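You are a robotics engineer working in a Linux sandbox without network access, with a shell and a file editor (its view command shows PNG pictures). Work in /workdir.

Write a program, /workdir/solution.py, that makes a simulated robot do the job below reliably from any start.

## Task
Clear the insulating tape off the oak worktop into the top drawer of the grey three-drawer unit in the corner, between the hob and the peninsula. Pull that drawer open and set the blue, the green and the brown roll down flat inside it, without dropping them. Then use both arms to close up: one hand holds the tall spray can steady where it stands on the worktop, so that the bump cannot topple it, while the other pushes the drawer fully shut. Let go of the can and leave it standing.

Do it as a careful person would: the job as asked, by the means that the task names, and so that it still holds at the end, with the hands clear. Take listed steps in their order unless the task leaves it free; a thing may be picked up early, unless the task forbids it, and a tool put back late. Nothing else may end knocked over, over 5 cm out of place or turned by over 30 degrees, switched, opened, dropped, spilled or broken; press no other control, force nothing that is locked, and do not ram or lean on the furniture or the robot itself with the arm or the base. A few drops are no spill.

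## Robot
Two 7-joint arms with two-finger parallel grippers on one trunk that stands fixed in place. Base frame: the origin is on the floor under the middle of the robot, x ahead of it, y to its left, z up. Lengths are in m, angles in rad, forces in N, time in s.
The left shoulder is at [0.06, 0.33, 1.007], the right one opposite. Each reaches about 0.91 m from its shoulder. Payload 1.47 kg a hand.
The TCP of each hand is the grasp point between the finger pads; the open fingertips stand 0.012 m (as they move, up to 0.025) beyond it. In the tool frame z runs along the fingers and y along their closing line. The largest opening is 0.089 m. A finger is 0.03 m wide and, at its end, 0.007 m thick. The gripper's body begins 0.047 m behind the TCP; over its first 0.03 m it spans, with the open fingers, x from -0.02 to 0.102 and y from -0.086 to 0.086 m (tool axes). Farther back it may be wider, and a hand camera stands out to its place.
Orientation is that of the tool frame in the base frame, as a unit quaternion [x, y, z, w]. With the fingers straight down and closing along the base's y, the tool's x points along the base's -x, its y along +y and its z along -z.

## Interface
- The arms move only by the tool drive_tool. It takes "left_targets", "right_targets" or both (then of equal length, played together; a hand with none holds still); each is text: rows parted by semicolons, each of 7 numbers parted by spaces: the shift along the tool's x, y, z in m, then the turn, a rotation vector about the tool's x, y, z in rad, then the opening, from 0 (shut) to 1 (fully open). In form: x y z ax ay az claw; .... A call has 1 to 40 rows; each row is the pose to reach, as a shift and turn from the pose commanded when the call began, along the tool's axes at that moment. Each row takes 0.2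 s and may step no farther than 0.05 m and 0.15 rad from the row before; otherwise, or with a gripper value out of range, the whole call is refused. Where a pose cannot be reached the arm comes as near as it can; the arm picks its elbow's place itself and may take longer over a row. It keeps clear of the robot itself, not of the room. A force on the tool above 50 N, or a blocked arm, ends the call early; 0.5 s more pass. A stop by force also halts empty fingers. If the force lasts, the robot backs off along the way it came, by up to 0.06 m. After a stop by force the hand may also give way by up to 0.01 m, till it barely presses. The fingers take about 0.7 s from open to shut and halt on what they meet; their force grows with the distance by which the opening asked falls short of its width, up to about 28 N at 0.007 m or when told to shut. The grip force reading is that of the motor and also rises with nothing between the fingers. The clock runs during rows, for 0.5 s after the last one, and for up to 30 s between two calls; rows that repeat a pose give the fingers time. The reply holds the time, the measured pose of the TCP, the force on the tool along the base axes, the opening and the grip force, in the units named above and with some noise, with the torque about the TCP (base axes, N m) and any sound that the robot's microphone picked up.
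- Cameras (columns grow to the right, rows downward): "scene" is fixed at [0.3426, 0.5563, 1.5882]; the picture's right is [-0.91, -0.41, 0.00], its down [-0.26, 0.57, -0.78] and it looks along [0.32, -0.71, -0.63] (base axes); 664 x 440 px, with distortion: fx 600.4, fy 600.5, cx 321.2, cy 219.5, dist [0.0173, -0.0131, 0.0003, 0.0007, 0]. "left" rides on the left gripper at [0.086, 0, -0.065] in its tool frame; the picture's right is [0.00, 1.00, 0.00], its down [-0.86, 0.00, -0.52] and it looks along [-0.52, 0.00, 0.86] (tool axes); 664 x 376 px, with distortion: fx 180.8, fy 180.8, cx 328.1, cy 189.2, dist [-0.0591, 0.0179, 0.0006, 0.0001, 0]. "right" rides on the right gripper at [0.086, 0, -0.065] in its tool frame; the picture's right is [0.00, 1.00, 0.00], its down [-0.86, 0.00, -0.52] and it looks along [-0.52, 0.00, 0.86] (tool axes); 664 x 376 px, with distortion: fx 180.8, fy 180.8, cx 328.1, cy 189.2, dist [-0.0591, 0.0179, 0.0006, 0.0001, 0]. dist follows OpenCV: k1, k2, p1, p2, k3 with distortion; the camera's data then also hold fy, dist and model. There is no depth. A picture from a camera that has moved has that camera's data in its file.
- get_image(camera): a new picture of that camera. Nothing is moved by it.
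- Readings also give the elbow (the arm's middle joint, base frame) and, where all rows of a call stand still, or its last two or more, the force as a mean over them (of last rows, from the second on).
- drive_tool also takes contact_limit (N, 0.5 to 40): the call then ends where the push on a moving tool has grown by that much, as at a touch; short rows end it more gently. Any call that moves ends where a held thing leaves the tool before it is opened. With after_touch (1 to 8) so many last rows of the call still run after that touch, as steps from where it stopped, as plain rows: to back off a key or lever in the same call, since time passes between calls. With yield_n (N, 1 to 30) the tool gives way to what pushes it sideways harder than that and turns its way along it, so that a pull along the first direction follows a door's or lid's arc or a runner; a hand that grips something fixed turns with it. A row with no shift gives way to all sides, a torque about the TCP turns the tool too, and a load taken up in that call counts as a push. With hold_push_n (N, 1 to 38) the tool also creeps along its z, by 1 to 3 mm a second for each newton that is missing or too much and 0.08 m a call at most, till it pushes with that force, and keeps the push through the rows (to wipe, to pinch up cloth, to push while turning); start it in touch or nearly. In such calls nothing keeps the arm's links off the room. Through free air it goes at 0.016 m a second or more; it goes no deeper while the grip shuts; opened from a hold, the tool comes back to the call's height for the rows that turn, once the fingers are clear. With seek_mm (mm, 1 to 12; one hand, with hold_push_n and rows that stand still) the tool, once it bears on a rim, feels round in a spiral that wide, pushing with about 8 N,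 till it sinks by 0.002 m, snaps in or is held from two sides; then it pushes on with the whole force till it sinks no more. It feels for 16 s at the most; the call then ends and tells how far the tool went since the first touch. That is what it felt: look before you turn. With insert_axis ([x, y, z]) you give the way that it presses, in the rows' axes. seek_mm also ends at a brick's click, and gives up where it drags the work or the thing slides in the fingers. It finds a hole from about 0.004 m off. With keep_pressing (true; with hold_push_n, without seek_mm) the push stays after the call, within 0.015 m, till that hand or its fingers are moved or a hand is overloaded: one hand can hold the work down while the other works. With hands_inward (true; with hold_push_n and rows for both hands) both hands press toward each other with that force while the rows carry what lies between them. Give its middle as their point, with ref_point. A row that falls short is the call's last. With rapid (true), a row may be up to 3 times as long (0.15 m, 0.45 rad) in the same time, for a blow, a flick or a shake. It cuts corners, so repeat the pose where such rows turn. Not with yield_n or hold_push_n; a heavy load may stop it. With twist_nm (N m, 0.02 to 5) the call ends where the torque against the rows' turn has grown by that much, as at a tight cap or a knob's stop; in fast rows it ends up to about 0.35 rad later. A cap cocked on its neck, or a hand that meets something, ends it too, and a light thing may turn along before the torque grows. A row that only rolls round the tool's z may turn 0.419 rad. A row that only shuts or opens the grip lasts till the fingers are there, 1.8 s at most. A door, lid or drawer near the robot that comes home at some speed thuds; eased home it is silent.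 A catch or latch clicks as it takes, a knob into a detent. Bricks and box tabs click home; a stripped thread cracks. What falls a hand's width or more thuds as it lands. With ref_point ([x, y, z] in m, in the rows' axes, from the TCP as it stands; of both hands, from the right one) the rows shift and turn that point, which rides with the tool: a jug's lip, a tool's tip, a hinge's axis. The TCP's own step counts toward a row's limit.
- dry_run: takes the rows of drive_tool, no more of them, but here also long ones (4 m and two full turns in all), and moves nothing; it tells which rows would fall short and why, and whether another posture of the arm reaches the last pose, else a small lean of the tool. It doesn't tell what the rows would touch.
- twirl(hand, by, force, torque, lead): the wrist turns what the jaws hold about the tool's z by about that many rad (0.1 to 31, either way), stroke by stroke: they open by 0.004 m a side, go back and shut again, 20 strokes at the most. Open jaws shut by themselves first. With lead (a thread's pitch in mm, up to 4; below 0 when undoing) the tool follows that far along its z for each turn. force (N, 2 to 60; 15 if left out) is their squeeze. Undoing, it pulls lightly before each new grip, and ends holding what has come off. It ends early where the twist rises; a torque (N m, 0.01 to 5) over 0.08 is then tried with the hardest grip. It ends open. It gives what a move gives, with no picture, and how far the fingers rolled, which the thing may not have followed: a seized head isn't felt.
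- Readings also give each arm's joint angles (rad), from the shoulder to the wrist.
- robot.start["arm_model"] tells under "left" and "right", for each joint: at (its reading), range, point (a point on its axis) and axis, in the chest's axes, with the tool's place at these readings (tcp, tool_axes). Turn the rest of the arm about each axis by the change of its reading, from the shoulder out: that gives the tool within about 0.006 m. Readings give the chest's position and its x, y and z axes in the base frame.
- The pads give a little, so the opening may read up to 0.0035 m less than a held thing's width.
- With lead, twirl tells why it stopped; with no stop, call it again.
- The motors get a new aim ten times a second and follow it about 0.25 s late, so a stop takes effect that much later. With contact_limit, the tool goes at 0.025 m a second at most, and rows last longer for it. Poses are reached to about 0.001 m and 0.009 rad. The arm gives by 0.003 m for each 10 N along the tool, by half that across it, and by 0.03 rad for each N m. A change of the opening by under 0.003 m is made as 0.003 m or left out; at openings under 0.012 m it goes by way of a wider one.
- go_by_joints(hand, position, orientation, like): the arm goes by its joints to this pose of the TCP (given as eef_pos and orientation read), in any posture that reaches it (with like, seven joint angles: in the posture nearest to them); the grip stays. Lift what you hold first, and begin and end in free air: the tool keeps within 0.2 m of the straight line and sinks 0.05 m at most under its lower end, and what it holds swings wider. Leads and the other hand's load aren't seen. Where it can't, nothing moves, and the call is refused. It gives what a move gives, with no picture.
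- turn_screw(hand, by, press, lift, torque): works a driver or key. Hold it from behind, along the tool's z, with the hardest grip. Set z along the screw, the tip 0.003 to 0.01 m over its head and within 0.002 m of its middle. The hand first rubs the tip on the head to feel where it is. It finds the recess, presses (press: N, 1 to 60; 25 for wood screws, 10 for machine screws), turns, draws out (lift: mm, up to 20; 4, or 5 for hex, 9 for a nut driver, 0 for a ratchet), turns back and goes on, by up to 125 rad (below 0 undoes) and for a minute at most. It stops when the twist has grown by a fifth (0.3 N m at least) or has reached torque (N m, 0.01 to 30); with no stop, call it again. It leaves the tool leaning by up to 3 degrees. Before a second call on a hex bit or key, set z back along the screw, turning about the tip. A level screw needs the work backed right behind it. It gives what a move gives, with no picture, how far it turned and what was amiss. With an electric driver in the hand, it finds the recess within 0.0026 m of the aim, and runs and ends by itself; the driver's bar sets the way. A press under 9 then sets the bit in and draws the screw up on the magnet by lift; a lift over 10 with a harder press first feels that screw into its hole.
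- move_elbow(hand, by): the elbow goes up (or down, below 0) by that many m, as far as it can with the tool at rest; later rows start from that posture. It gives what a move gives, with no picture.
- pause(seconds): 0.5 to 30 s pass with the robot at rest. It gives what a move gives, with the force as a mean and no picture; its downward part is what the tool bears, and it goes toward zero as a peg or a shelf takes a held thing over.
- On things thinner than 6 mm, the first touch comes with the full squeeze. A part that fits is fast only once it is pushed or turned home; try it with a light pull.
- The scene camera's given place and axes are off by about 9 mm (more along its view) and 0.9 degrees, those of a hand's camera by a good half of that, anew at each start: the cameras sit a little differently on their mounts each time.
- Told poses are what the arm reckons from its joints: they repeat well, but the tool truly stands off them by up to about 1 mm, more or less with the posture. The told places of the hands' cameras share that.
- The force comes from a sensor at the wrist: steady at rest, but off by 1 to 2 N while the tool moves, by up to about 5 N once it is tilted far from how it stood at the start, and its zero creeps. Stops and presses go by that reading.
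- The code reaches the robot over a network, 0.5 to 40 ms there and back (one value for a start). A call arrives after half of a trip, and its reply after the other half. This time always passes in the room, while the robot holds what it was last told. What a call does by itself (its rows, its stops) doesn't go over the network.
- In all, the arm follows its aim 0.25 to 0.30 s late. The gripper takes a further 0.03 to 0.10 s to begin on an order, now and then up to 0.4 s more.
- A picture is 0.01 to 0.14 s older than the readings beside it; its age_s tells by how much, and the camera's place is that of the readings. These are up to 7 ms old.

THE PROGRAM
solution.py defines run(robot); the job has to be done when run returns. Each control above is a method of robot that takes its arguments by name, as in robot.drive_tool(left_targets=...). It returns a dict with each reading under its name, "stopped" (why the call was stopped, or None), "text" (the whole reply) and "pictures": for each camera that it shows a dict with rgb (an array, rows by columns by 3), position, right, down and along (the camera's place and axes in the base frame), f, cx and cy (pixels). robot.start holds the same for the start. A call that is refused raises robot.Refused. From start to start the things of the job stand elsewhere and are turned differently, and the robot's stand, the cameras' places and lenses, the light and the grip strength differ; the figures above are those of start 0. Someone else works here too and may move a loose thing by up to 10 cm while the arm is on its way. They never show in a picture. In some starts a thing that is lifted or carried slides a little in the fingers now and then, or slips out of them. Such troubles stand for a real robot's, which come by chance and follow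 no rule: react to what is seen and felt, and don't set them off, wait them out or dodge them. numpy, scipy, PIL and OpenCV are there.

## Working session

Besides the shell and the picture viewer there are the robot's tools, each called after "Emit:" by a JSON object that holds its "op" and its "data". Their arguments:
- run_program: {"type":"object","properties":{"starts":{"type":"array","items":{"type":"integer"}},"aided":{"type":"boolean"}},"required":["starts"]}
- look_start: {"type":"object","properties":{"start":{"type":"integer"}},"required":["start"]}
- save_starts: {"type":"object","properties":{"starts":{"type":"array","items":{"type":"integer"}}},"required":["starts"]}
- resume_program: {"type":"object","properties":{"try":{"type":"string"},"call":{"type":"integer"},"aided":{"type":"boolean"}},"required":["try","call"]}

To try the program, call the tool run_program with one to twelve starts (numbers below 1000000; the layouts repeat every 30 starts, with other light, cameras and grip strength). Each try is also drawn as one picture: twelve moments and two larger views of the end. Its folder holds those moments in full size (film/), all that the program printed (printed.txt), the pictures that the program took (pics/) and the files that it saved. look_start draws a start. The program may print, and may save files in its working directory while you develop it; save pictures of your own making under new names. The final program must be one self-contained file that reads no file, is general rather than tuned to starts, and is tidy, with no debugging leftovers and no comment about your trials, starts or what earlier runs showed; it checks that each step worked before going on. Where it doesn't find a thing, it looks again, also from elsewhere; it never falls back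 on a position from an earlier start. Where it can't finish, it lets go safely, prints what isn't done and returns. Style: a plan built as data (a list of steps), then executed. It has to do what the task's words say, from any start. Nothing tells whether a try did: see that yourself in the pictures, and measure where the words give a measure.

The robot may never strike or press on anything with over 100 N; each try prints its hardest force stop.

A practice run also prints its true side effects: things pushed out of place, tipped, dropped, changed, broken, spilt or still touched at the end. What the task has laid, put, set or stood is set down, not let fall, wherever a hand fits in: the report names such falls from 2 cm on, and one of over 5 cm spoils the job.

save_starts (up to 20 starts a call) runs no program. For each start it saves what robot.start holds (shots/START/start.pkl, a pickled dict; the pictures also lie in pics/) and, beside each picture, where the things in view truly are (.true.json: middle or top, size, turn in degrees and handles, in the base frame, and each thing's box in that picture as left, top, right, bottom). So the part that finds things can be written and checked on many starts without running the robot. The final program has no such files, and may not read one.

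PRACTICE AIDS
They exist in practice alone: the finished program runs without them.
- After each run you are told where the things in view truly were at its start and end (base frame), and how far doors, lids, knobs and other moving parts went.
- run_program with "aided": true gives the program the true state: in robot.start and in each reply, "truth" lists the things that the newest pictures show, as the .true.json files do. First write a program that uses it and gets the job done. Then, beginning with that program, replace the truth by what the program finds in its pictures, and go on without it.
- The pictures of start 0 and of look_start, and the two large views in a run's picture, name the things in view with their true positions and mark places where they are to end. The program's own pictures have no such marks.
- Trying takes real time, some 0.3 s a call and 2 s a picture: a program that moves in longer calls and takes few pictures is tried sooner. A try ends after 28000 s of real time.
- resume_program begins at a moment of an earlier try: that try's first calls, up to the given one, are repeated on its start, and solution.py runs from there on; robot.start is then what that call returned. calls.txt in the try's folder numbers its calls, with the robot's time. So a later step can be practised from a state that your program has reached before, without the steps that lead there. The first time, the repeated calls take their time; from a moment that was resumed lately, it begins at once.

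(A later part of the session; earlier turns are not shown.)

```bash
cd /workdir && cat p3_vision.py
```

```text
# Things are found by their outlines. An outline maps a batch of guesses and the camera's place to a list
# of (colour feature, points, steps): the steps run counter-clockwise round what is high in that feature.
Fit = namedtuple("Fit", "where quality share outline basis beside")
RIM = level(np.arange(28) * 2 * np.pi / 28)
RIM_STEPS = np.cross(UP, RIM) * 2 * np.pi / len(RIM)
CAN_BAND, CAN_ROUNDING = 0.022, 0.003  # of the yellow band under the lid, and of the lid's and the band's top
KNOB_HEAD = 0.009
EDGE_WIDTH = 0.003  # how far to either side of an outline its contrast is judged
CLUTTER_RADIUS, CLUTTER_HEIGHT = 0.028, 0.06  # of other small things on the worktop
STORED_HEIGHT = 0.024                         # of what lies in the drawer already


def colour_features(rgb):
    """Colour ratios, which shade and colour cast hardly change, scaled so that a clear edge is a step of 1 or more."""
    logs = np.log(cv2.GaussianBlur(np.asarray(rgb, np.float32), (0, 0), 0.7) + 6)
    r, g, b = logs.transpose(2, 0, 1)
    return {"blue": np.maximum(0, b - np.maximum(r, g) - 0.08) / 0.14,
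            "green": np.maximum(0, g - np.maximum(r, b) - 0.05) / 0.14,
            "yellow": np.maximum(0, np.minimum(r, g) - b - 0.65) / 0.3,
            "brown": (r - g) / 0.12, "warm": (r - b) / 0.22, "cool": (b - r) / 0.3, "dark": -g / 0.4, "any": logs / 0.5}


def cylinder(feet, eye, radius, height, axes=np.eye(3), capped=True):
    """Points and steps round cylinders that rise along the third axis or, if not capped, round bands on them."""
    eye, radius = (eye - feet) @ axes, np.broadcast_to(radius, len(feet))[:, None]
    facing = (eye @ RIM.T > radius).astype(float)
    ring, arc = radius[..., None] * RIM, radius[..., None] * RIM_STEPS
    points = [ring, ring + height * UP]
    steps = [arc * facing[..., None], arc * ((capped & (eye[:, 2:] > height)) - facing)[..., None]]
    count, half = int(height / 0.008) + 1, np.arccos(radius / np.maximum(radius, length(eye[:, None, :2])))
    for side in (1, -1):
        flank = radius[..., None] * level(np.arctan2(eye[:, 1:2], eye[:, :1]) + side * half)
        points.append(flank + (np.arange(count)[:, None] + 0.5) / count * height * UP)
        steps.append(np.broadcast_to(side * height / count * UP * (half > 0)[..., None], points[-1].shape))
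    return feet[:, None] + np.concatenate(points, 1) @ axes.T, np.concatenate(steps, 1) @ axes.T


def polyline(corners, count):
    """Points and steps along lines through corners, for a batch of them."""
    steps = np.repeat(np.diff(corners, axis=1) / count, count, 1)
    return corners[:, :1] + np.cumsum(steps, 1) - steps / 2, steps


def can_outline(feet, eye):
    """The can's whole outline with the lid's lower edge, and the top of its yellow band unless seen too steeply."""
    whole, band = cylinder(feet, eye, CAN_RADIUS, CAN_HEIGHT - CAN_ROUNDING), cylinder(feet + (CAN_LID - CAN_BAND) * UP, eye, CAN_RADIUS, CAN_BAND, capped=False)
    points, steps = (part[:, len(RIM):] for part in band)
    sight = eye - feet - CAN_LID * UP
    aside = length(sight[:, :2]) > CAN_RADIUS + 0.03 + 0.5 * np.abs(sight[:, 2])
    return [("any", np.concatenate([whole[0], points], 1), np.concatenate([whole[1], steps], 1)),
            ("yellow", points - CAN_ROUNDING * UP, steps * aside[:, None, None])]


def roll_outline(name, feet, eye):
    """A lying roll's whole outline in its colour, and the rim of its hole unless seen at too low a slant."""
    top = feet + ROLL_HEIGHT * UP
    above = (eye - top)[:, 2] > 0.35 * length(eye - top)
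    return [(name, *cylinder(feet, eye, ROLL_RADIUS, ROLL_HEIGHT)),
            ("any", top[:, None] + ROLL_HOLE * RIM, ROLL_HOLE * RIM_STEPS * above[:, None, None])]


def standing(name, floor):
    """The outline of a loose thing on a floor, for guesses of its x and y."""
    def outline(xy, eye):
        feet = xy @ np.eye(2, 3) + floor * UP
        if name == "can":
            return can_outline(feet, eye)
        if name in ROLLS:
            return roll_outline(name, feet, eye)
        return [(feature, *cylinder(feet, eye, CLUTTER_RADIUS, CLUTTER_HEIGHT)) for feature in ("dark", "cool")]
    return outline


def stored_outline(guesses, eye):
    """The outline of a round thing on the drawer's grey floor, for guesses of its x, y and radius."""
    feet = guesses[:, :2] @ np.eye(2, 3) + DRAWER_FLOOR * UP
    return [(feature, *cylinder(feet, eye, guesses[:, 2], STORED_HEIGHT)) for feature in ("warm", "any")]


def edges_outline(*which):
    """Where the wood of the worktop (0) and the peninsula (1) ends, for guesses of the counter's origin and heading."""
    corner = (WORKTOP_EDGE, PENINSULA_EDGE, 0.0)
    lines = np.array([[(WORKTOP_EDGE, 0.9, 0.0), corner], [corner, (-0.9, PENINSULA_EDGE, 0.0)]])

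    def outline(guesses, eye):
        origin, axes = guesses[:, :3], about_up(guesses[:, 3])
        face_shows = (np.einsum("na,nab->nb", eye - origin, axes) - corner) * (-1, 1, 0) > 0
        heights = np.where(face_shows, WORKTOP_UNDERSIDE, WORKTOP_TOP)
        edges = [polyline((origin + heights[:, k, None] * UP)[:, None] + lines[k] @ np.swapaxes(axes, 1, 2), 36) for k in which]
        return [("warm", *np.concatenate(edges, 2))]
    return outline


def knob_outline(heading, out):
    """The outline of the drawer's knob, for guesses of the counter's origin."""
    axes = about_up(heading) @ np.array([(0, 0, -1), (1, 0, 0), (0, -1, 0)])

    def outline(guesses, eye):
        feet = guesses[:, :3] + KNOB_HEIGHT * UP + (out - KNOB_HEAD * 0.6) * axes[:, 2]
        return [("dark", *cylinder(feet, eye, KNOB_RADIUS, KNOB_HEAD, axes))]
    return outline


def fingers_outline(p, R, width):
    """The outlines of both fingers' ends, for guesses of a shift along the tool's axes."""
    inner, outer, tip = width / 2, width / 2 + 0.007, fingertip(width) - 0.0007
    corners = np.array([(0.0138, outer, tip - 0.015), (0.0138, outer, tip), (0.0138, inner, tip),
                        (-0.015, inner, tip), (-0.015, inner, tip - 0.015)])
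    return lambda shifts, eye: [("dark", *polyline((corners[::side] * (1, side, 1) + shifts[:, None]) @ R.T + p, 8))
                                for side in (1, -1)]


def grid(*ticks):
    return np.stack(np.meshgrid(*ticks, indexing="ij"), -1).reshape(-1, len(ticks))


def peaks(views, outline, guess, basis, reach, step, count):
    """The most promising places for an outline, out of a grid along the rows of a basis within reach of a guess."""
    ticks = [np.arange(-round(far / step), round(far / step) + 1) * step for far in np.broadcast_to(reach, len(basis))]
    places, best = guess + grid(*ticks) @ basis, []
    scores = np.concatenate([sum(view.match(outline, some, step, None)[0] for view in views)
                             for some in np.array_split(places, len(places) // 2000 + 1)])
    for _ in range(count):
        best.append(places[np.argmax(scores)])
        scores[length(places[:, :2] - best[-1][:2]) < 0.04] = -np.inf
    return best


def fit(views, outline, guess, basis, reach, step, beside=()):
    """Shift an outline along the rows of a basis, within reach of a guess, till it lies on the pictures' edges.

    The fit's quality is the mean contrast along what can be seen of the outline, and its share how much that is.
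    """
    best, = peaks(views, outline, guess, basis, reach, step, 1)
    around = grid(*[(0, -1, 1, -2, 2)] * len(basis)) @ basis
    while step > 0.0004:
        step /= 2
        best = best + step * around[np.argmax(sum(view.match(outline, best + step * around, step, beside)[0] for view in views))]
    (contrast,), (shown,) = sum(view.match(outline, best[None], EDGE_WIDTH, beside) for view in views)
    return Fit(best, contrast / max(shown, 1e-9), shown, outline, basis, beside)


class View:
    """One picture, with the camera's place and what stands in its sight."""

    def __init__(self, camera, picture, eyes):
        self.camera, self.picture, self.eyes = camera, picture, eyes
        self.features = colour_features(picture["rgb"])
        self.told = Rotation.from_matrix(np.array([picture[axis] for axis in ("right", "down", "along")]).T)
        balls = [eyes.body.arms[hand].balls(eyes.body.q(hand)[None], eyes.body.width(hand)) for hand in HANDS]
        self.centres, self.radii = np.concatenate([part[0][0] for part in balls]), np.concatenate([part[1] for part in balls])
        self.radii = self.radii * (length(self.centres - picture["position"]) > self.radii + 0.005)

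    def place(self, error=None):
        """The camera's true place and axes, given its mounting error or else by the best estimate of that."""
        error = self.eyes.estimate[self.camera] if error is None else error
        return self.picture["position"] + self.told.apply(error[:3]), (self.told * Rotation.from_rotvec(error[3:])).as_matrix()

    def pixels(self, points, error=None):
        picture, (eye, axes) = self.picture, self.place(error)
        local = (points - eye) @ axes
        x, y = np.moveaxis(local[..., :2] / np.maximum(local[..., 2:], 1e-6), -1, 0)
        k1, k2, p1, p2, k3 = picture["dist"]
        square = np.minimum(x * x + y * y, 1.3 * (picture["cx"] ** 2 + picture["cy"] ** 2) / picture["f"] ** 2)
        gain = 1 + square * (k1 + square * (k2 + square * k3))
        x, y = x.clip(-5, 5), y.clip(-5, 5)
        return np.stack([picture["cx"] + picture["f"] * (x * gain + 2 * p1 * x * y + p2 * (square + 2 * x * x)),
                         picture["cy"] + picture["fy"] * (y * gain + 2 * p2 * x * y + p1 * (square + 2 * y * y))], -1)

    def clear_sight(self, points, beside):
        """Which points are not hidden by the robot, the can or the furniture, leaving out the things named."""
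        eye, room, centres, radii = self.place()[0], self.eyes.body.room, self.centres, self.radii
        clear, rays = np.ones(len(points), bool), points - eye
        if room:
            rays_local = rays @ room.axes
            rays_local[np.abs(rays_local) < 1e-9] = 1e-9
            for boxes, out in ((FIXED_BOXES, 0.0), (DRAWER_BOXES, room.out)):
                corners = np.array([box[1:] for box in boxes if box[0] not in beside]) + [[0.006], [-0.006]] - (out, 0, 0)
                crossings = (corners - room.local(eye))[None] / rays_local[:, None, None]
                enters, leaves = crossings.min(2).max(-1), crossings.max(2).min(-1)
                clear &= ~((enters < leaves) & (enters > 0) & (enters < 1 - 0.004 / length(rays)[:, None])).any(1)
            if "can" in room.posts and "can" not in beside:
                stack = np.r_[room.posts["can"].xy, WORKTOP_TOP] + np.linspace(0.02, CAN_HEIGHT - 0.02, 8)[:, None] * UP
                centres, radii = np.r_[centres, stack], np.r_[radii, np.full(8, CAN_RADIUS + 0.005)]
        along = np.clip(rays @ (centres - eye).T / length(rays)[:, None] ** 2, 0, 1)
        return clear & (length(eye + along[..., None] * rays[:, None] - centres) >= radii).all(1)

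    def probe(self, outline, guesses, blur, beside):
        """For each part of an outline, guess and point: the contrast, whether it is in sight, its length and distance.

        What hides the first guess is taken to hide them all; if beside is None, nothing does.
        """
        eye, probes = self.place()[0], []
        for feature, points, steps in outline(guesses, eye):
            distance, outward = length(eye - points), np.cross(steps, eye - points)
            extent = length(outward) / distance
            offset = np.maximum(max(blur, 0.005 * (feature == "yellow")), 2 * distance / self.picture["f"])
            outward *= (offset / np.maximum(length(outward), 1e-12))[..., None]
            inside, outside = (cv2.remap(self.features[feature], self.pixels(side).astype(np.float32), None,
                                         cv2.INTER_LINEAR, borderValue=(np.nan,) * 3) for side in (points - outward, points + outward))
            contrast = length(inside - outside) if feature == "any" else inside - outside
            shown = np.isfinite(contrast) & (extent > 0)
            if beside is not None:
                shown &= self.clear_sight(points[0], beside)
            probes.append((np.tanh(np.where(shown, contrast, 0)), shown, extent, distance))
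        return probes

    def match(self, outline, guesses, blur, beside):
        """For each guess: the share of its outline in sight times its mean contrast, and that share.

        Every part has to show, the most hidden one sets the share, and coarse pictures count less.
        """
        means, shares = [], []
        for contrast, shown, extent, distance in self.probe(outline, guesses, blur, beside):
            weight = shown * extent * np.minimum(1, 0.003 * self.picture["f"] / distance)
            means.append((weight * contrast).sum(1) / (1e-9 + weight.sum(1)))
            shares.append(weight.sum(1) / (1e-9 + extent.sum(1)))
        share = np.min(shares, 0)
        return np.array([share * np.prod(np.maximum(means, 0.001), 0) ** (1 / len(means)), share])


class Estimate:
    """A Kalman filter over named groups of numbers: the cameras' mounting errors and the places of things."""

    def __init__(self):
        self.slots, self.mean, self.covariance = {}, np.zeros(0), np.zeros((0, 0))

    def __getitem__(self, name):
        return self.mean[self.slots[name]]

    def reset(self, name, mean, spread):
        if name not in self.slots:
            self.slots[name] = len(self.mean) + np.arange(len(mean))
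            self.mean, self.covariance = np.r_[self.mean, mean], np.pad(self.covariance, (0, len(mean)))
        slots = self.slots[name]
        self.mean[slots] = mean
        self.covariance[slots] = self.covariance[:, slots] = 0
        self.loosen(name, spread)

    def loosen(self, name, spread):
        self.covariance[self.slots[name], self.slots[name]] += np.square(spread)

    def update(self, names, misfit, noise):
        """Take in that a function of the named groups was measured as zero. False if that is too unlikely."""
        slots = np.concatenate([self.slots[name] for name in names])
        surprise = misfit(self.mean[slots])
        slopes = np.array([(misfit(self.mean[slots] + nudge) - surprise) / 1e-5 for nudge in 1e-5 * np.eye(len(slots))])
        shared = self.covariance[:, slots] @ slopes
        trust = np.linalg.inv(slopes.T @ shared[slots] + noise ** 2 * np.eye(len(surprise)))
        LOGF(f"      kf {names} {(surprise / noise).round(1)} chi2 {surprise @ trust @ surprise:.1f}")
        if surprise @ trust @ surprise > 16:
            return False
        self.mean = self.mean - shared @ trust @ surprise
        self.covariance = self.covariance - shared @ trust @ shared.T
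        return True


class Eyes:
    """Finds things in the pictures and keeps the room's model up to date."""

    def __init__(self, robot, body):
        self.robot, self.body, self.estimate = robot, body, Estimate()
        self.sought, self.seen = ["can", *ROLLS], set()  # what is looked for, and what the last look found
        self.floors = [WORKTOP_TOP]
        self.latest, self.sightings = [], {}
        for camera in CAMERAS:
            scale = 1.0 if camera == "scene" else 0.6
            self.estimate.reset(camera, np.zeros(6), scale * np.array([0.006, 0.006, 0.012, 0.011, 0.011, 0.011]))
        for hand in HANDS:
            self.estimate.reset(hand + " fingers", np.zeros(3), 0.0007)

    def take_in(self, view, name, found, part=0, doubt=1.0):
        """Let an outline as fitted in a picture correct the estimates of that thing and of the camera's mounting."""
        fitted = np.r_[self.estimate[view.camera], found.where]
        sighting, last = np.r_[view.picture["position"], found.where], self.sightings.get((view.camera, name, part))
        if last is not None and np.abs(sighting - last).max() < 0.002:
            return True
        _, shown, _, distance = (np.concatenate(column, 1)[0] for column in
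                                 zip(*view.probe(found.outline, found.where[None], EDGE_WIDTH, found.beside)))

        def pixels(values, ahead=0.0):
            parts = found.outline(values[None, 6:], view.place(values[:6])[0])
            return view.pixels(np.concatenate([(points + ahead * steps)[0] for _, points, steps in parts])[shown], values[:6])

        def offsets(values):
            return ((pixels(values) - pixels(fitted)) * across).sum(1)
        across = (pixels(fitted, 0.01) - pixels(fitted))[:, ::-1] * (1, -1)
        across /= 1e-12 + length(across)[:, None]
        # Only what the fit was free to adjust has been measured.
        modes = np.linalg.qr(np.array([offsets(fitted + 1e-4 * np.r_[np.zeros(6), row]) for row in found.basis]).T)[0]
        noise = np.hypot(0.6, 0.0006 * view.picture["f"] / np.median(distance)) * np.sqrt(len(across)) * doubt / found.share
        if not self.estimate.update([view.camera, name], lambda values: offsets(values) @ modes, noise):
            return False
        self.sightings[view.camera, name, part] = sighting
        self.follow_estimate()
        return True

    def follow_estimate(self):
        room = self.body.room
        if room:
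            room.place(self.estimate["counter"][:2], self.estimate["counter"][3])
            for name in set(room.posts) & set(self.estimate.slots):
                room.posts[name] = room.posts[name]._replace(xy=self.estimate[name])

    def views(self, cameras=CAMERAS):
        """New pictures. The open fingers and the counter's edges in them tell how their cameras are mounted."""
        views = [View(camera, self.robot.get_image(camera=camera)["pictures"][camera], self) for camera in cameras]
        for view in views:
            if view.camera in HANDS and self.body.width(view.camera) > 0.074:
                self.see_fingers(view)
            if self.body.room:
                self.see_edges(view)
        self.latest = views
        return views

    def see_fingers(self, view):
        outline = fingers_outline(*self.body.pose(view.camera), self.body.width(view.camera))
        found = fit([view], outline, np.zeros(3), np.eye(3), (0.012, 0.012, 0.018), 0.003, None)
        LOGF(f"      fingers {view.camera} w {self.body.width(view.camera):.3f} {(1000 * found.where).round(1)} q {found.quality:.2f}")
        if found.quality > 0.95:
            self.take_in(view, view.camera + " fingers", found)

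    def see_edges(self, view):
        for k in (0, 1) if view.picture["position"][2] > WORKTOP_TOP + 0.1 else ():
            basis = np.array([np.r_[self.body.room.axes[:, k], 0.0], (0.0, 0.0, 0.0, 2.0)])
            found = fit([view], edges_outline(k), self.estimate["counter"], basis, (0.024, 0.012), 0.004)
            LOGF(f"      edge {view.camera} {k} q {found.quality:.2f} s {found.share:.2f} {(1000 * (found.where - self.estimate['counter']) @ basis.T / (1, 2)).round(1)}")
            if found.quality > 0.6 and found.share > 0.2:
                self.take_in(view, "counter", found, k, 2.0)

    def find_counter(self):
        """Place the room by the inner corner where the peninsula meets the worktop. False if that is not in sight."""
        views, basis = self.views(), np.diag([1.0, 1.0, 0.0, 2.0])[[0, 1, 3]]
        found = fit(views, edges_outline(0, 1), np.array([0.6, 0.0, 0.0, 0.0]), basis, (0.4, 0.7, 0.7), 0.05)
        LOGF(f"      counter {found[:3]}")
        if found.quality < 0.4 or found.share < 0.5:
            return False
        self.estimate.reset("counter", found.where, (0.03, 0.03, 0.0007, 0.03))
        self.body.room = Room(found.where[:2], found.where[3])
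        for view in views:
            self.see_edges(view)
        self.seen = {name for name in self.sought if self.locate(name, views)}
        return True

    def expect(self, name, xy, floor, spread=0.004):
        self.estimate.reset(name, xy, spread)
        self.sightings = {key: sighting for key, sighting in self.sightings.items() if key[1] != name}
        radius, height, margin = (ROLL_RADIUS, ROLL_HEIGHT, 0.003) if name in ROLLS else (CAN_RADIUS, CAN_HEIGHT, 0.012)
        self.body.room.posts[name] = Post(xy, radius, floor, floor + height, margin)

    def forget(self, name):
        self.body.room.posts.pop(name, None)

    def forget_drawer(self):
        """Stop following what is in the drawer, before that is pushed shut."""
        room, self.sought = self.body.room, ["can"]
        room.posts = {name: post for name, post in room.posts.items() if post.bottom == WORKTOP_TOP}

    def search(self, views, outline, floor, count=3):
        """The most promising places for an outline anywhere on the worktop or on the drawer's floor."""
        room = self.body.room
        inward, reach = (0.3, (0.28, 0.65)) if floor == WORKTOP_TOP else (0.18 - room.out / 2, (0.1 + room.out / 2, 0.2))
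        return peaks(views, outline, room.point(inward, 0, 0)[:2], room.axes.T[:2, :2], reach, 0.008, count)

    def sight(self, name, views, xy, floor):
        """Fit a thing near a place in each picture that shows that place: the views with their fits, sharpest first."""
        outline = standing(name, floor)
        views = [view for view in views if view.match(outline, xy[None], EDGE_WIDTH, (name,))[1] > 0.25]
        fits = [(view, fit([view], outline, xy, np.eye(2), 0.042, 0.006, (name,))) for view in views]
        LOGF(f"      sight {name} {self.body.room.local(np.r_[xy, floor]).round(3)} " + " ".join(f"{v.camera[0]} q{f.quality:.2f} s{f.share:.2f} {(1000 * (f.where - xy)).round(0)}" for v, f in fits))
        return sorted(fits, key=lambda pair: -pair[1].share * pair[0].picture["f"] / length(pair[0].place()[0] - np.r_[xy, floor]))

    def vacant(self, name, xy, floor):
        """Whether a thing could be at a place: on bare wood or drawer floor, and not within something else."""
        inward, left, _ = self.body.room.local(np.r_[xy, floor])
        return not (floor == WORKTOP_TOP and name in ROLLS and left > HOB_EDGE and inward > 0.05) and all(
            length(post.xy - xy) > post.radius - 0.01 for other, post in self.body.room.posts.items()
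            if other != name and other not in self.sought and post.bottom == floor)

    def locate(self, name, views):
        """Look for a thing where it was and, if that place is empty, everywhere. True if it was found."""
        post, enough = self.body.room.posts.get(name), 0.6 if name in ROLLS else 0.5

        def good(fits):
            return [(view, found) for view, found in fits if found.quality > enough and found.share > 0.3]

        def merit(fits):
            return sum(found.share * (found.quality - enough) for _, found in fits)
        fits = self.sight(name, views, post.xy, post.bottom) if post else []
        if post and not fits:
            return False
        if not good(fits) or merit(fits) < -0.15:
            floors = self.floors if name in ROLLS else self.floors[:1]
            elsewhere = [(self.sight(name, views, xy, floor), floor) for floor in floors
                         for xy in self.search(views, standing(name, floor), floor)]
            elsewhere = [(fits, floor) for fits, floor in elsewhere
                         if good(fits) and merit(fits) > 0.1 and self.vacant(name, good(fits)[0][1].where, floor)]
            if not elsewhere:
                return False
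            fits, floor = max(elsewhere, key=lambda entry: merit(entry[0]))
            self.expect(name, good(fits)[0][1].where, floor, 0.02)
        self.estimate.loosen(name, 0.0005)
        for number, (view, found) in enumerate(good(fits)):
            if not self.take_in(view, name, found) and number == 0:
                self.expect(name, found.where, self.body.room.posts[name].bottom, 0.02)
                self.take_in(view, name, found)
        return True

    def look(self, cameras=CAMERAS, names=None):
        views = self.views(cameras)
        self.seen = {name for name in names or self.sought if self.locate(name, views)}

    def map_worktop(self):
        """Note what else the latest pictures show on the worktop, so as to keep clear of it."""
        views, posts, outline = self.latest, self.body.room.posts, standing("clutter", WORKTOP_TOP)
        for xy in self.search(views, outline, WORKTOP_TOP, 8):
            contrast, shown = sum(view.match(outline, xy[None], 0.012, ()) for view in views)[:, 0]
            LOGF(f"      clutter {self.body.room.local(np.r_[xy, 0])[:2].round(3)} q {contrast / max(shown, 1e-9):.2f} s {shown:.2f}")
            if shown > 0.6 and contrast > 0.6 * shown and all(length(post.xy - xy) > 0.06 for post in posts.values()):
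                posts["clutter", len(posts)] = Post(xy, CLUTTER_RADIUS + 0.012, WORKTOP_TOP, WORKTOP_TOP + CLUTTER_HEIGHT + 0.01, 0.012)

    def see_knob(self, hand):
        """Place the counter by its knob, seen from close by. False if the knob is not there."""
        view, = self.views((hand,))
        room = self.body.room
        basis = np.c_[room.axes.T[1:], np.zeros(2)]
        found = fit([view], knob_outline(room.heading, room.out), self.estimate["counter"], basis, (0.045, 0.015), 0.003, ("knob",))
        LOGF(f"      knob {(1000 * (found.where - self.estimate['counter']) @ basis.T).round(1)} q {found.quality:.2f} s {found.share:.2f}")
        if found.quality < 0.6 or found.share < 0.4:
            return False
        if not self.take_in(view, "counter", found):
            self.estimate.loosen("counter", (0.01, 0.01, 0.0, 0.0))
            self.take_in(view, "counter", found)
        return True

    def feel_counter(self, deeper):
        """Take in that a touch found the counter so much farther in."""
        room = self.body.room
        self.estimate.loosen("counter", np.array([1, 1, 0, 0]) * abs(deeper) / 4)
        self.estimate.update(["counter"], lambda values: (values[None, :3] - room.origin) @ room.inward - deeper, 0.0005)
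        self.follow_estimate()

    def see_drawer(self):
        """Check by its knob how far the drawer stands out; what was felt holds unless the pictures differ clearly."""
        self.look()
        views, room = self.latest, self.body.room
        felt, best = (fit(views, knob_outline(room.heading, 0.0), room.point(-out, 0, 0), room.inward[None], reach, 0.004, ("knob",))
                      for out, reach in ((room.out, 0.008), (0.2, 0.21)))
        LOGF(f"      drawer felt {room.out:.4f} " + " ".join(f"| {-room.local(f.where)[0]:.4f} q {f.quality:.2f} s {f.share:.2f}" for f in (felt, best)))
        if best.quality > max(0.6, felt.quality + 0.25) and best.share > 0.5:
            room.out = max(0.0, -room.local(best.where)[0])

    def map_drawer(self, hand):
        """Note what the hand's latest picture shows in the drawer; returns how much of the floor was in sight."""
        view, = (view for view in self.latest if view.camera == hand)
        room, fits = self.body.room, []
        floor = room.point(*grid(np.linspace(0.1 - room.out, 0.0, 8), np.linspace(-0.19, 0.19, 12)).T, DRAWER_FLOOR + STORED_HEIGHT)
        pixels = view.pixels(floor)
        in_sight = view.clear_sight(floor, ()) & ((pixels > 0) & (pixels < view.features["warm"].shape[::-1])).all(1)
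        LOGF(f"      floor in sight {in_sight.mean():.2f}")
        for radius in (0.035, 0.047, 0.059, 0.071):
            for xy in self.search([view], lambda xy, eye: stored_outline(np.c_[xy, np.full(len(xy), radius)], eye), DRAWER_FLOOR, 5):
                fits.append(fit([view], stored_outline, np.r_[xy, radius], np.eye(3), 0.006, 0.006))
        for found in sorted(fits, key=lambda found: -found.quality * found.share):
            xy, radius = found.where[:2], found.where[2]
            if all(length(post.xy - xy) > post.radius + radius - 0.01 for post in room.posts.values() if post.bottom == DRAWER_FLOOR):
                if found.quality > 0.35: LOGF(f"      stored {room.local(np.r_[xy, 0])[:2].round(4)} r {radius:.4f} q {found.quality:.2f} s {found.share:.2f}")
                if found.quality > 0.6 and found.share > 0.5 and radius > 0.025:
                    room.posts["stored", len(room.posts)] = Post(xy, radius, DRAWER_FLOOR, DRAWER_FLOOR + STORED_HEIGHT + 0.003, 0.003)
        self.floors = [WORKTOP_TOP, DRAWER_FLOOR]
        return in_sight.mean()

    def see_held(self, hand, name):
        """Whether a held roll has slid in the fingers; if so, the model of the hand's load follows it."""
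        view, = self.views((hand,))
        (p, R), (middle, axes) = self.body.pose(hand), self.body.held[hand]
        feet = p + R @ middle - ROLL_HEIGHT / 2 * UP
        found = fit([view], lambda feet, eye: roll_outline(name, feet, eye), feet, np.array([np.cross(R[:, 1], UP), UP]), 0.015, 0.003)
        slide = found.where - feet
        LOGF(f"      held {name} {1000 * slide @ np.cross(R[:, 1], UP):.1f} {1000 * slide[2]:.1f} q {found.quality:.2f} s {found.share:.2f} across {1000 * length(np.cross(slide, feet - view.place()[0])) / length(feet - view.place()[0]):.1f}")
        sight = feet - view.place()[0]
        if found.quality < 0.6 or (length(np.cross(slide, sight)) < 0.004 * length(sight) and length(slide) < 0.016):
            return False
        self.body.held[hand] = (middle + slide @ R, axes)
        return True
```

```bash
cd /workdir && sed -n 1,320p p4_job.py
```

```text
DRAWER_TRAVEL = 0.30
CARRY_HEIGHT = WORKTOP_TOP + 0.045  # of a carried roll's middle
LOOSE = 2 * ROLL_RADIUS + 0.009     # the opening that lets a roll go
CHEAP_MOVE = 6.0                    # a way to move a roll that costs less needs no rival


def grasp_pose(xy, floor, heading, tilt, roll):
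    """The TCP poses that have the lowest corners of the pads beside a lying roll, just off the floor."""
    tip, R = fingertip(2 * ROLL_RADIUS - 0.002), attitude(heading, tilt, roll)
    ahead = tip * np.sin(tilt) - 0.015 * np.cos(tilt) + 0.015 * (1 - tilt / (np.pi / 4))
    above = floor + 0.0035 + tip * np.cos(tilt) + 0.015 * np.sin(tilt)
    return xy @ np.eye(2, 3) - ahead[:, None] * level(heading) + above[:, None] * UP, R


def shifted(legs, shift):
    return [leg._replace(p=leg.p + shift) for leg in legs]


class Job:
    """The steps of the job. Each raises Trouble unless it has seen or felt that it worked."""

    def __init__(self, robot):
        self.body = Body(robot)
        self.eyes = Eyes(robot, self.body)
        self.rng = self.body.rng
        self.room = None
        self.parked = {}    # where each hand was last drawn back to
        self.laid = set()   # the rolls that were set down on the drawer's floor
        self.holder = None  # the hand on the can, and its way back

    def uniform(self, low, high, count):
        return self.rng.uniform(low, high, count)

    def enter(self, options, tries=6):
        """Go to where the best option that can be got to begins, and return that option."""
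        body = self.body
        for option in sorted(options, key=lambda option: option.cost)[:tries]:
            if body.travel(option.hand, option.q, option.legs[0].width) and body.can_follow(option.hand, option.legs):
                return option
            LOGF("entry failed")
        return None

    # Looking

    def view_options(self, hand, places, target, cost):
        """Poses that have the hand's camera at one of the places and a point in sight, clear of the fingers."""
        count, sight = len(places), target - places
        slant = np.arccos(-sight[:, 2] / length(sight))
        spin = self.uniform(-1, 1, count) * np.where(slant < 0.6, np.pi, 0.5)
        R = attitude(np.arctan2(sight[:, 1], sight[:, 0]), slant, spin)
        R = R @ Rotation.from_rotvec(self.uniform(0.15, 0.45, (count, 1)) * (0, 1, 0)).as_matrix()
        return self.body.options(hand, [Leg(places - R @ HAND_CAMERA, R, FULL_OPENING)], cost)

    def park(self, hand):
        """Draw a hand back, high beside its shoulder, with the worktop in its camera's sight."""
        arm, count = self.body.arms[hand], 600
        if hand in self.parked and length(self.body.pose(hand)[0] - self.parked[hand]) < 0.01:
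            return
        heading = arm.side * self.uniform(0.0, 1.1, count)
        places = arm.shoulder + self.uniform(0.15, 0.32, (count, 1)) * level(heading)
        places += self.uniform(0.3, 0.45, (count, 1)) * UP
        target = self.room.point(0.1, 0.1, WORKTOP_TOP)
        if not self.enter(self.view_options(hand, places, target, np.abs(heading - arm.side * 0.7))):
            raise Trouble(f"the {hand} hand could not draw back")
        self.parked[hand] = self.body.pose(hand)[0]

    def look_down_on(self, target, spread=0.1):
        """Look at a point from above with the nearer hand. Returns that hand, or None if neither can."""
        for hand in self.body.nearest_hands(target):
            self.park(OTHER[hand])
            places = target + self.rng.normal(0, (spread, spread, 0.03), (1500, 3)) + 0.38 * UP
            if self.enter(self.view_options(hand, places, target, 4 * length((places - target)[:, :2]))):
                self.eyes.look()
                return hand
        return None

    def seek(self, name):
        """Make sure that a thing is where it is believed to be, looking from elsewhere if need be."""
        room = self.room
        self.eyes.look()
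        places = [room.point(0.18, left, WORKTOP_TOP) for left in (0.15, -0.1, 0.35)]
        if name in ROLLS and room.out:
            places.insert(0, room.point(-room.out / 2, -0.05, DRAWER_FLOOR))
        if name in room.posts:
            places.insert(0, np.r_[room.posts[name].xy, room.posts[name].bottom])
        for place in places:
            if name in self.eyes.seen:
                return
            self.look_down_on(place)
        if name not in self.eyes.seen:
            raise Trouble(f"the {TITLES[name]} was not found")

    def find_counter(self):
        body = self.body
        for turn in (0.0, 0.8, -1.6):
            for hand in HANDS if turn else ():
                p, R = body.aims[hand]
                body.line(hand, p, about_up(turn) @ R)
            if self.eyes.find_counter():
                self.room = body.room
                return
        raise Trouble("the drawer unit was not found")

    def survey(self):
        self.look_down_on(self.room.point(0.15, 0.14, WORKTOP_TOP))
        for name in ("can", *ROLLS):
            if name not in self.room.posts:
                self.seek(name)
        self.eyes.map_worktop()

    # Opening the drawer

    def travel_wanted(self):
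        """How far the drawer may come out and still keep clear of the robot's stand."""
        outs = np.arange(0.1, DRAWER_TRAVEL + 0.001, 0.005)
        front = self.room.point(PANEL_FACE - outs[:, None], np.linspace(-1, 1, 21) * PANEL_HALF_WIDTH, 0)
        fouls = ((front[..., 0] < PLATE_FRONT + 0.01) & (np.abs(front[..., 1]) < PLATE_HALF_WIDTH + 0.01)).any(1)
        return outs[~fouls].max(initial=0.1)

    def knob_options(self, hand, start=None, count=1500):
        room, wanted = self.room, self.travel_wanted()
        R = attitude(room.heading, self.uniform(0.8, 1.35, count), np.pi * (self.rng.random(count) < 0.7))
        if start is not None:
            R = np.broadcast_to(self.body.aims[hand][1], R.shape)
        out = np.minimum(wanted, np.maximum(room.out, self.uniform(0.125, wanted + 0.1, count)))
        grip = room.point(PANEL_FACE - 0.004 - tip_reach(2 * KNOB_RADIUS, R, room.inward), 0, KNOB_HEIGHT)
        here, pulled, touch = grip - room.out * room.inward, grip - out[:, None] * room.inward, ("knob", "panel")
        legs = [Leg(here - 0.07 * room.inward, R, FULL_OPENING), Leg(here, R, 0.065, touch),
                Leg(pulled, R, 2 * KNOB_RADIUS, touch, out),
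                Leg(pulled - 0.035 * R[..., 2] + 0.02 * UP, R, 0.065, touch)]
        return self.body.options(hand, legs, 4 * (wanted - out) + 0.3 * (out < wanted), start)

    def pull_knob(self):
        body, room = self.body, self.room
        for hand in ("right", "right", "left", "right", "left"):
            self.park(OTHER[hand])
            if not self.enter(self.knob_options(hand)) or not self.eyes.see_knob(hand):
                continue
            options = self.knob_options(hand, body.q(hand))
            if not options:
                continue
            approach, grip, pull, leave = options[0].legs
            body.line(hand, grip.p - 0.025 * room.inward, grip.R)
            body.grip(hand, grip.width)
            if room.out == 0:
                # Touching the shut drawer's front tells exactly where the counter is.
                if body.line(hand, grip.p + 0.025 * room.inward, contact_limit=4):
                    body.line(hand, approach.p)
                    continue
                p, R = body.pose(hand)
                deeper = room.local(p)[0] + tip_reach(grip.width, R, room.inward) - PANEL_FACE
                LOGF(f"panel deeper {deeper}")
                self.eyes.feel_counter(deeper)
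                grip = grip._replace(p=grip.p + deeper * room.inward)
            body.line(hand, grip.p, speed=0.04)
            body.grip(hand, 0, rows=5, yield_n=3)
            if body.holds(hand, KNOB_RADIUS):
                begin = body.pose(hand)[0]
                body.line(hand, begin - (pull.out - room.out) * room.inward, speed=0.06, yield_n=8)
                if body.holds(hand, KNOB_RADIUS):
                    room.out += (begin - body.pose(hand)[0]) @ room.inward
            body.grip(hand, leave.width)
            body.line(hand, body.pose(hand)[0] + leave.p - pull.p)
            self.eyes.see_drawer()
            if room.out > 0.115:
                return
        raise Trouble("the drawer did not come open")

    def hook_options(self, hand, count=2000):
        room, wanted = self.room, self.travel_wanted()
        R = attitude(room.heading + np.pi / 2 * self.rng.integers(0, 4, count), 0.0)
        left, behind = self.uniform(-0.17, 0.17, count), PANEL_BACK + tip_reach(0.0, R, -room.inward)
        height, play = DRAWER_RIM + 0.012 + fingertip(0.0), 0.012

        def at(out, slack, rise):
            return room.point(behind - out + slack, left, height + rise)
        legs = [Leg(at(room.out, play, 0.09), R, 0.0), Leg(at(room.out, play, 0), R, 0.0),
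                Leg(at(wanted, 0, 0), R, 0.0, ("panel",), wanted), Leg(at(wanted, play, 0), R, 0.0, ("panel",)),
                Leg(at(wanted, play, 0.09), R, 0.0)]
        return self.body.options(hand, legs, 2 * np.abs(left))

    def draw_wide(self):
        """Where the arm cannot follow the knob far enough, draw the drawer on from behind its front."""
        body, room = self.body, self.room
        for hand in ("right", "left", "right", "left"):
            if room.out > self.travel_wanted() - 0.02:
                return
            self.park(OTHER[hand])
            option = self.enter(self.hook_options(hand))
            if not option:
                continue
            above, behind, pull, free, rise = option.legs
            body.line(hand, above.p, above.R)
            if body.line(hand, behind.p, contact_limit=6):
                body.line(hand, pull.p, speed=0.06)
                room.out = max(room.out, pull.out - (body.pose(hand)[0] - pull.p) @ room.inward)
                body.line(hand, body.pose(hand)[0] + free.p - pull.p)
            body.line(hand, np.r_[body.pose(hand)[0][:2], rise.p[2]])
            self.eyes.see_drawer()
        if room.out < 0.2:
            raise Trouble("the drawer could not be drawn wide enough")

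    def inspect_drawer(self):
        room = self.room
        for needed in (0.92, 0.85, 0.75, 0.6):
            hand = self.look_down_on(room.point((DRAWER_FRONT - room.out) / 2, -0.02, DRAWER_FLOOR), 0.05)
            if hand and self.eyes.map_drawer(hand) > needed:
                return
        raise Trouble("there was no view into the drawer")

    # Stowing the rolls

    def grasp_options(self, name, hand, count=10000):
        post = self.room.posts[name]
        away = post.xy - self.body.arms[hand].shoulder[:2]
        heading = np.arctan2(away[1], away[0]) + self.rng.normal(0, self.rng.choice([0.4, 2.0], count))
        tilt = self.uniform(0, 1.15, count)
        width = self.rng.choice([FULL_OPENING, 0.081, 0.075], count)
        p, R = grasp_pose(post.xy, post.bottom, heading, tilt, 0.0)
        above = p - self.uniform(0.0, 0.07, (count, 1)) * R[..., 2] + self.uniform(0.045, 0.07, (count, 1)) * UP
        legs = [Leg(above, R, width), Leg(p, R, width, (name, "worktop", "floor"))]
        if post.bottom < WORKTOP_TOP:
            legs.insert(0, Leg(above + (WORKTOP_TOP - post.bottom) * UP, R, width))
        return self.body.options(hand, legs, 1.2 * tilt ** 3 + 25 * (FULL_OPENING - width))

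    def floor_spots(self, count):
        """Random places for a roll's middle on the part of the drawer's floor that stands out."""
        room, side = self.room, DRAWER_HALF_WIDTH - ROLL_RADIUS
        inward = self.uniform(DRAWER_FRONT + ROLL_RADIUS - room.out, 0.03, count)
        return room.point(inward, self.uniform(-side, side, count), DRAWER_FLOOR + ROLL_HEIGHT / 2)

    def upright_places(self, name, count=8000):
        """Spots, tool axes and gaps with which an upright hand could set a roll on the drawer's floor."""
        spots, heading = self.floor_spots(count), self.uniform(-np.pi, np.pi, count)
        p, R = grasp_pose(spots[:, :2], DRAWER_FLOOR, heading, np.zeros(count), 0.0)
        held, gaps = ((spots[0] - p[0]) @ R[0], R[0].T), np.full(count, AMPLE)
        for rise in (0.0, 0.04, 0.08, 0.12):
            free = gaps >= 0
            if free.any():
                balls = hand_balls(p[free] + rise * UP, R[free], LOOSE, held)
                gaps[free] = np.minimum(gaps[free], self.room.gap(*balls, ("floor", name)))
        order = np.argsort(-gaps)[:(gaps >= 0).sum()]
        cells = np.round(np.c_[spots[order, :2] / 0.012, heading[order] % np.pi / 0.8])
        keep = order[np.sort(np.unique(cells, axis=0, return_index=True)[1])][:350]
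        return spots[keep], R[keep], gaps[keep]

    def room_left(self, name, spots, places):
        """With a roll on each of the spots, the gap that the rolls still to come can be given."""
        others, R, gaps = places
        to_come = len(set(ROLLS) - self.laid - {name})
        if not to_come or not len(others):
            return np.full(len(spots), AMPLE)

        def gap_beside(lying):
            offset = np.einsum("jca,jab->jcb", lying - others[:, None], R)[..., :2]
            fingers = length(np.maximum(0, np.abs(offset) - (0.015, LOOSE / 2 + 0.009)))
            return np.minimum(gaps[:, None], np.minimum(fingers, length(offset) - ROLL_RADIUS) - ROLL_RADIUS - 0.005)
        second = gap_beside(spots).T.astype(np.float32)
        if to_come == 1:
            return second.max(1)
        third = gap_beside(others).astype(np.float32)
        return np.array([np.minimum(np.minimum(row, row[:, None]), third).max() for row in second])

    def nearer_spots(self, name, places, count):
        """Random places on the worktop, and how awkward it would be to stow a roll from each."""
        room = self.room
        spots = room.point(self.uniform(0.06, 0.25, count), self.uniform(-0.3, 0.33, count), WORKTOP_TOP + ROLL_HEIGHT / 2)
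        goal = places[0].mean(0) if len(places[0]) else room.origin
        shoulder = self.body.arms[self.body.nearest_hands(goal)[0]].shoulder
        cost = 15 * np.maximum(0, length((spots - shoulder)[:, :2]) - 0.62)
        for other, post in room.posts.items():
            if other != name and post.bottom == WORKTOP_TOP:
                cost += 25 * np.maximum(0, (0.2 if other == "can" else 0.12) - length(spots[:, :2] - post.xy))
        return spots, cost

    def carry_options(self, name, hand, q, held, places, into_drawer, count=12000):
        """Ways to carry a level roll from a posture to a free spot, in the drawer or nearer on the worktop."""
        body, room, (middle, _) = self.body, self.room, held
        (p,), (R,) = body.arms[hand].pose(q[None])
        here, turn = p + R @ middle, self.uniform(-2.8, 2.8, count)
        spot, cost = (self.floor_spots(count), 0.0) if into_drawer else self.nearer_spots(name, places, count)
        cost = cost + 0.1 * np.abs(turn)

        def leg(place, turn, width, *touch):
            axes = about_up(turn) @ R
            return Leg(place - axes @ middle, axes, width, (name, *touch), held=held)

        def landing(index):
            return [leg(spot[index] + 0.03 * UP, turn[index], LOOSE), leg(spot[index], turn[index], LOOSE, "floor", "worktop")]
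        index = body.sift(hand, landing(slice(None))[::-1], cost)[:500]
        if not len(index):
            return []
        if into_drawer:
            left = self.room_left(name, spot[index], places)
            cost[index] += 1.5 * tightness(left) + 6 * (left < 0)

        count = 4000
        index = self.rng.choice(index, count)
        back = self.uniform(0, 0.03, (count, 1)) * self.rng.integers(0, 2, (count, 1)) * R[:, 2] * (1, 1, 0)
        lifted = np.r_[here[:2], max(here[2], CARRY_HEIGHT)] - back
        over = np.c_[spot[index, :2] + self.rng.normal(0, 0.03 * into_drawer, (count, 2)), np.full(count, CARRY_HEIGHT)]
        share = self.uniform(0, 1, count)
        via = lifted + share[:, None] * (over - lifted) + self.rng.normal(0, 0.06, (count, 3)) * (1, 1, 0)
        via[:, 2] += 0.2 * self.uniform(0, 1, count) ** 4
        # Should the roll slip, there ought to be worktop or drawer under it.
        way = room.local(np.concatenate([np.linspace(lifted, via, 8), np.linspace(via, over, 8)]))
        safe = (way[..., 0] > 0.03) | ((np.abs(way[..., 1]) < 0.2) & (way[..., 0] > DRAWER_FRONT + 0.03 - room.out))
        cost = (cost[index] + length(via - lifted) + length(over - via) + 3 * (via[:, 2] - lifted[:, 2])
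                + 2 * length((over - spot[index])[:, :2]) + 1.5 * ~safe.all(0))
        via_turn = turn[index] * np.clip(share + self.rng.normal(0, 0.3, count), 0, 1)
        legs = [leg(lifted, np.zeros(count), 2 * ROLL_RADIUS, "floor", "worktop"), leg(via, via_turn, 2 * ROLL_RADIUS),
                leg(over, turn[index], 2 * ROLL_RADIUS), *landing(index)]
        return body.options(hand, legs, cost, q, batch=150)

    def held_pose(self, name, p, R):
        """Where a lying roll is in the frame of a tool that grips it at this pose."""
        post = self.room.posts[name]
        return (np.r_[post.xy, post.bottom + ROLL_HEIGHT / 2] - p) @ R * (1, 0, 1), R.T

    def plan_move(self, name, places, detour):
```

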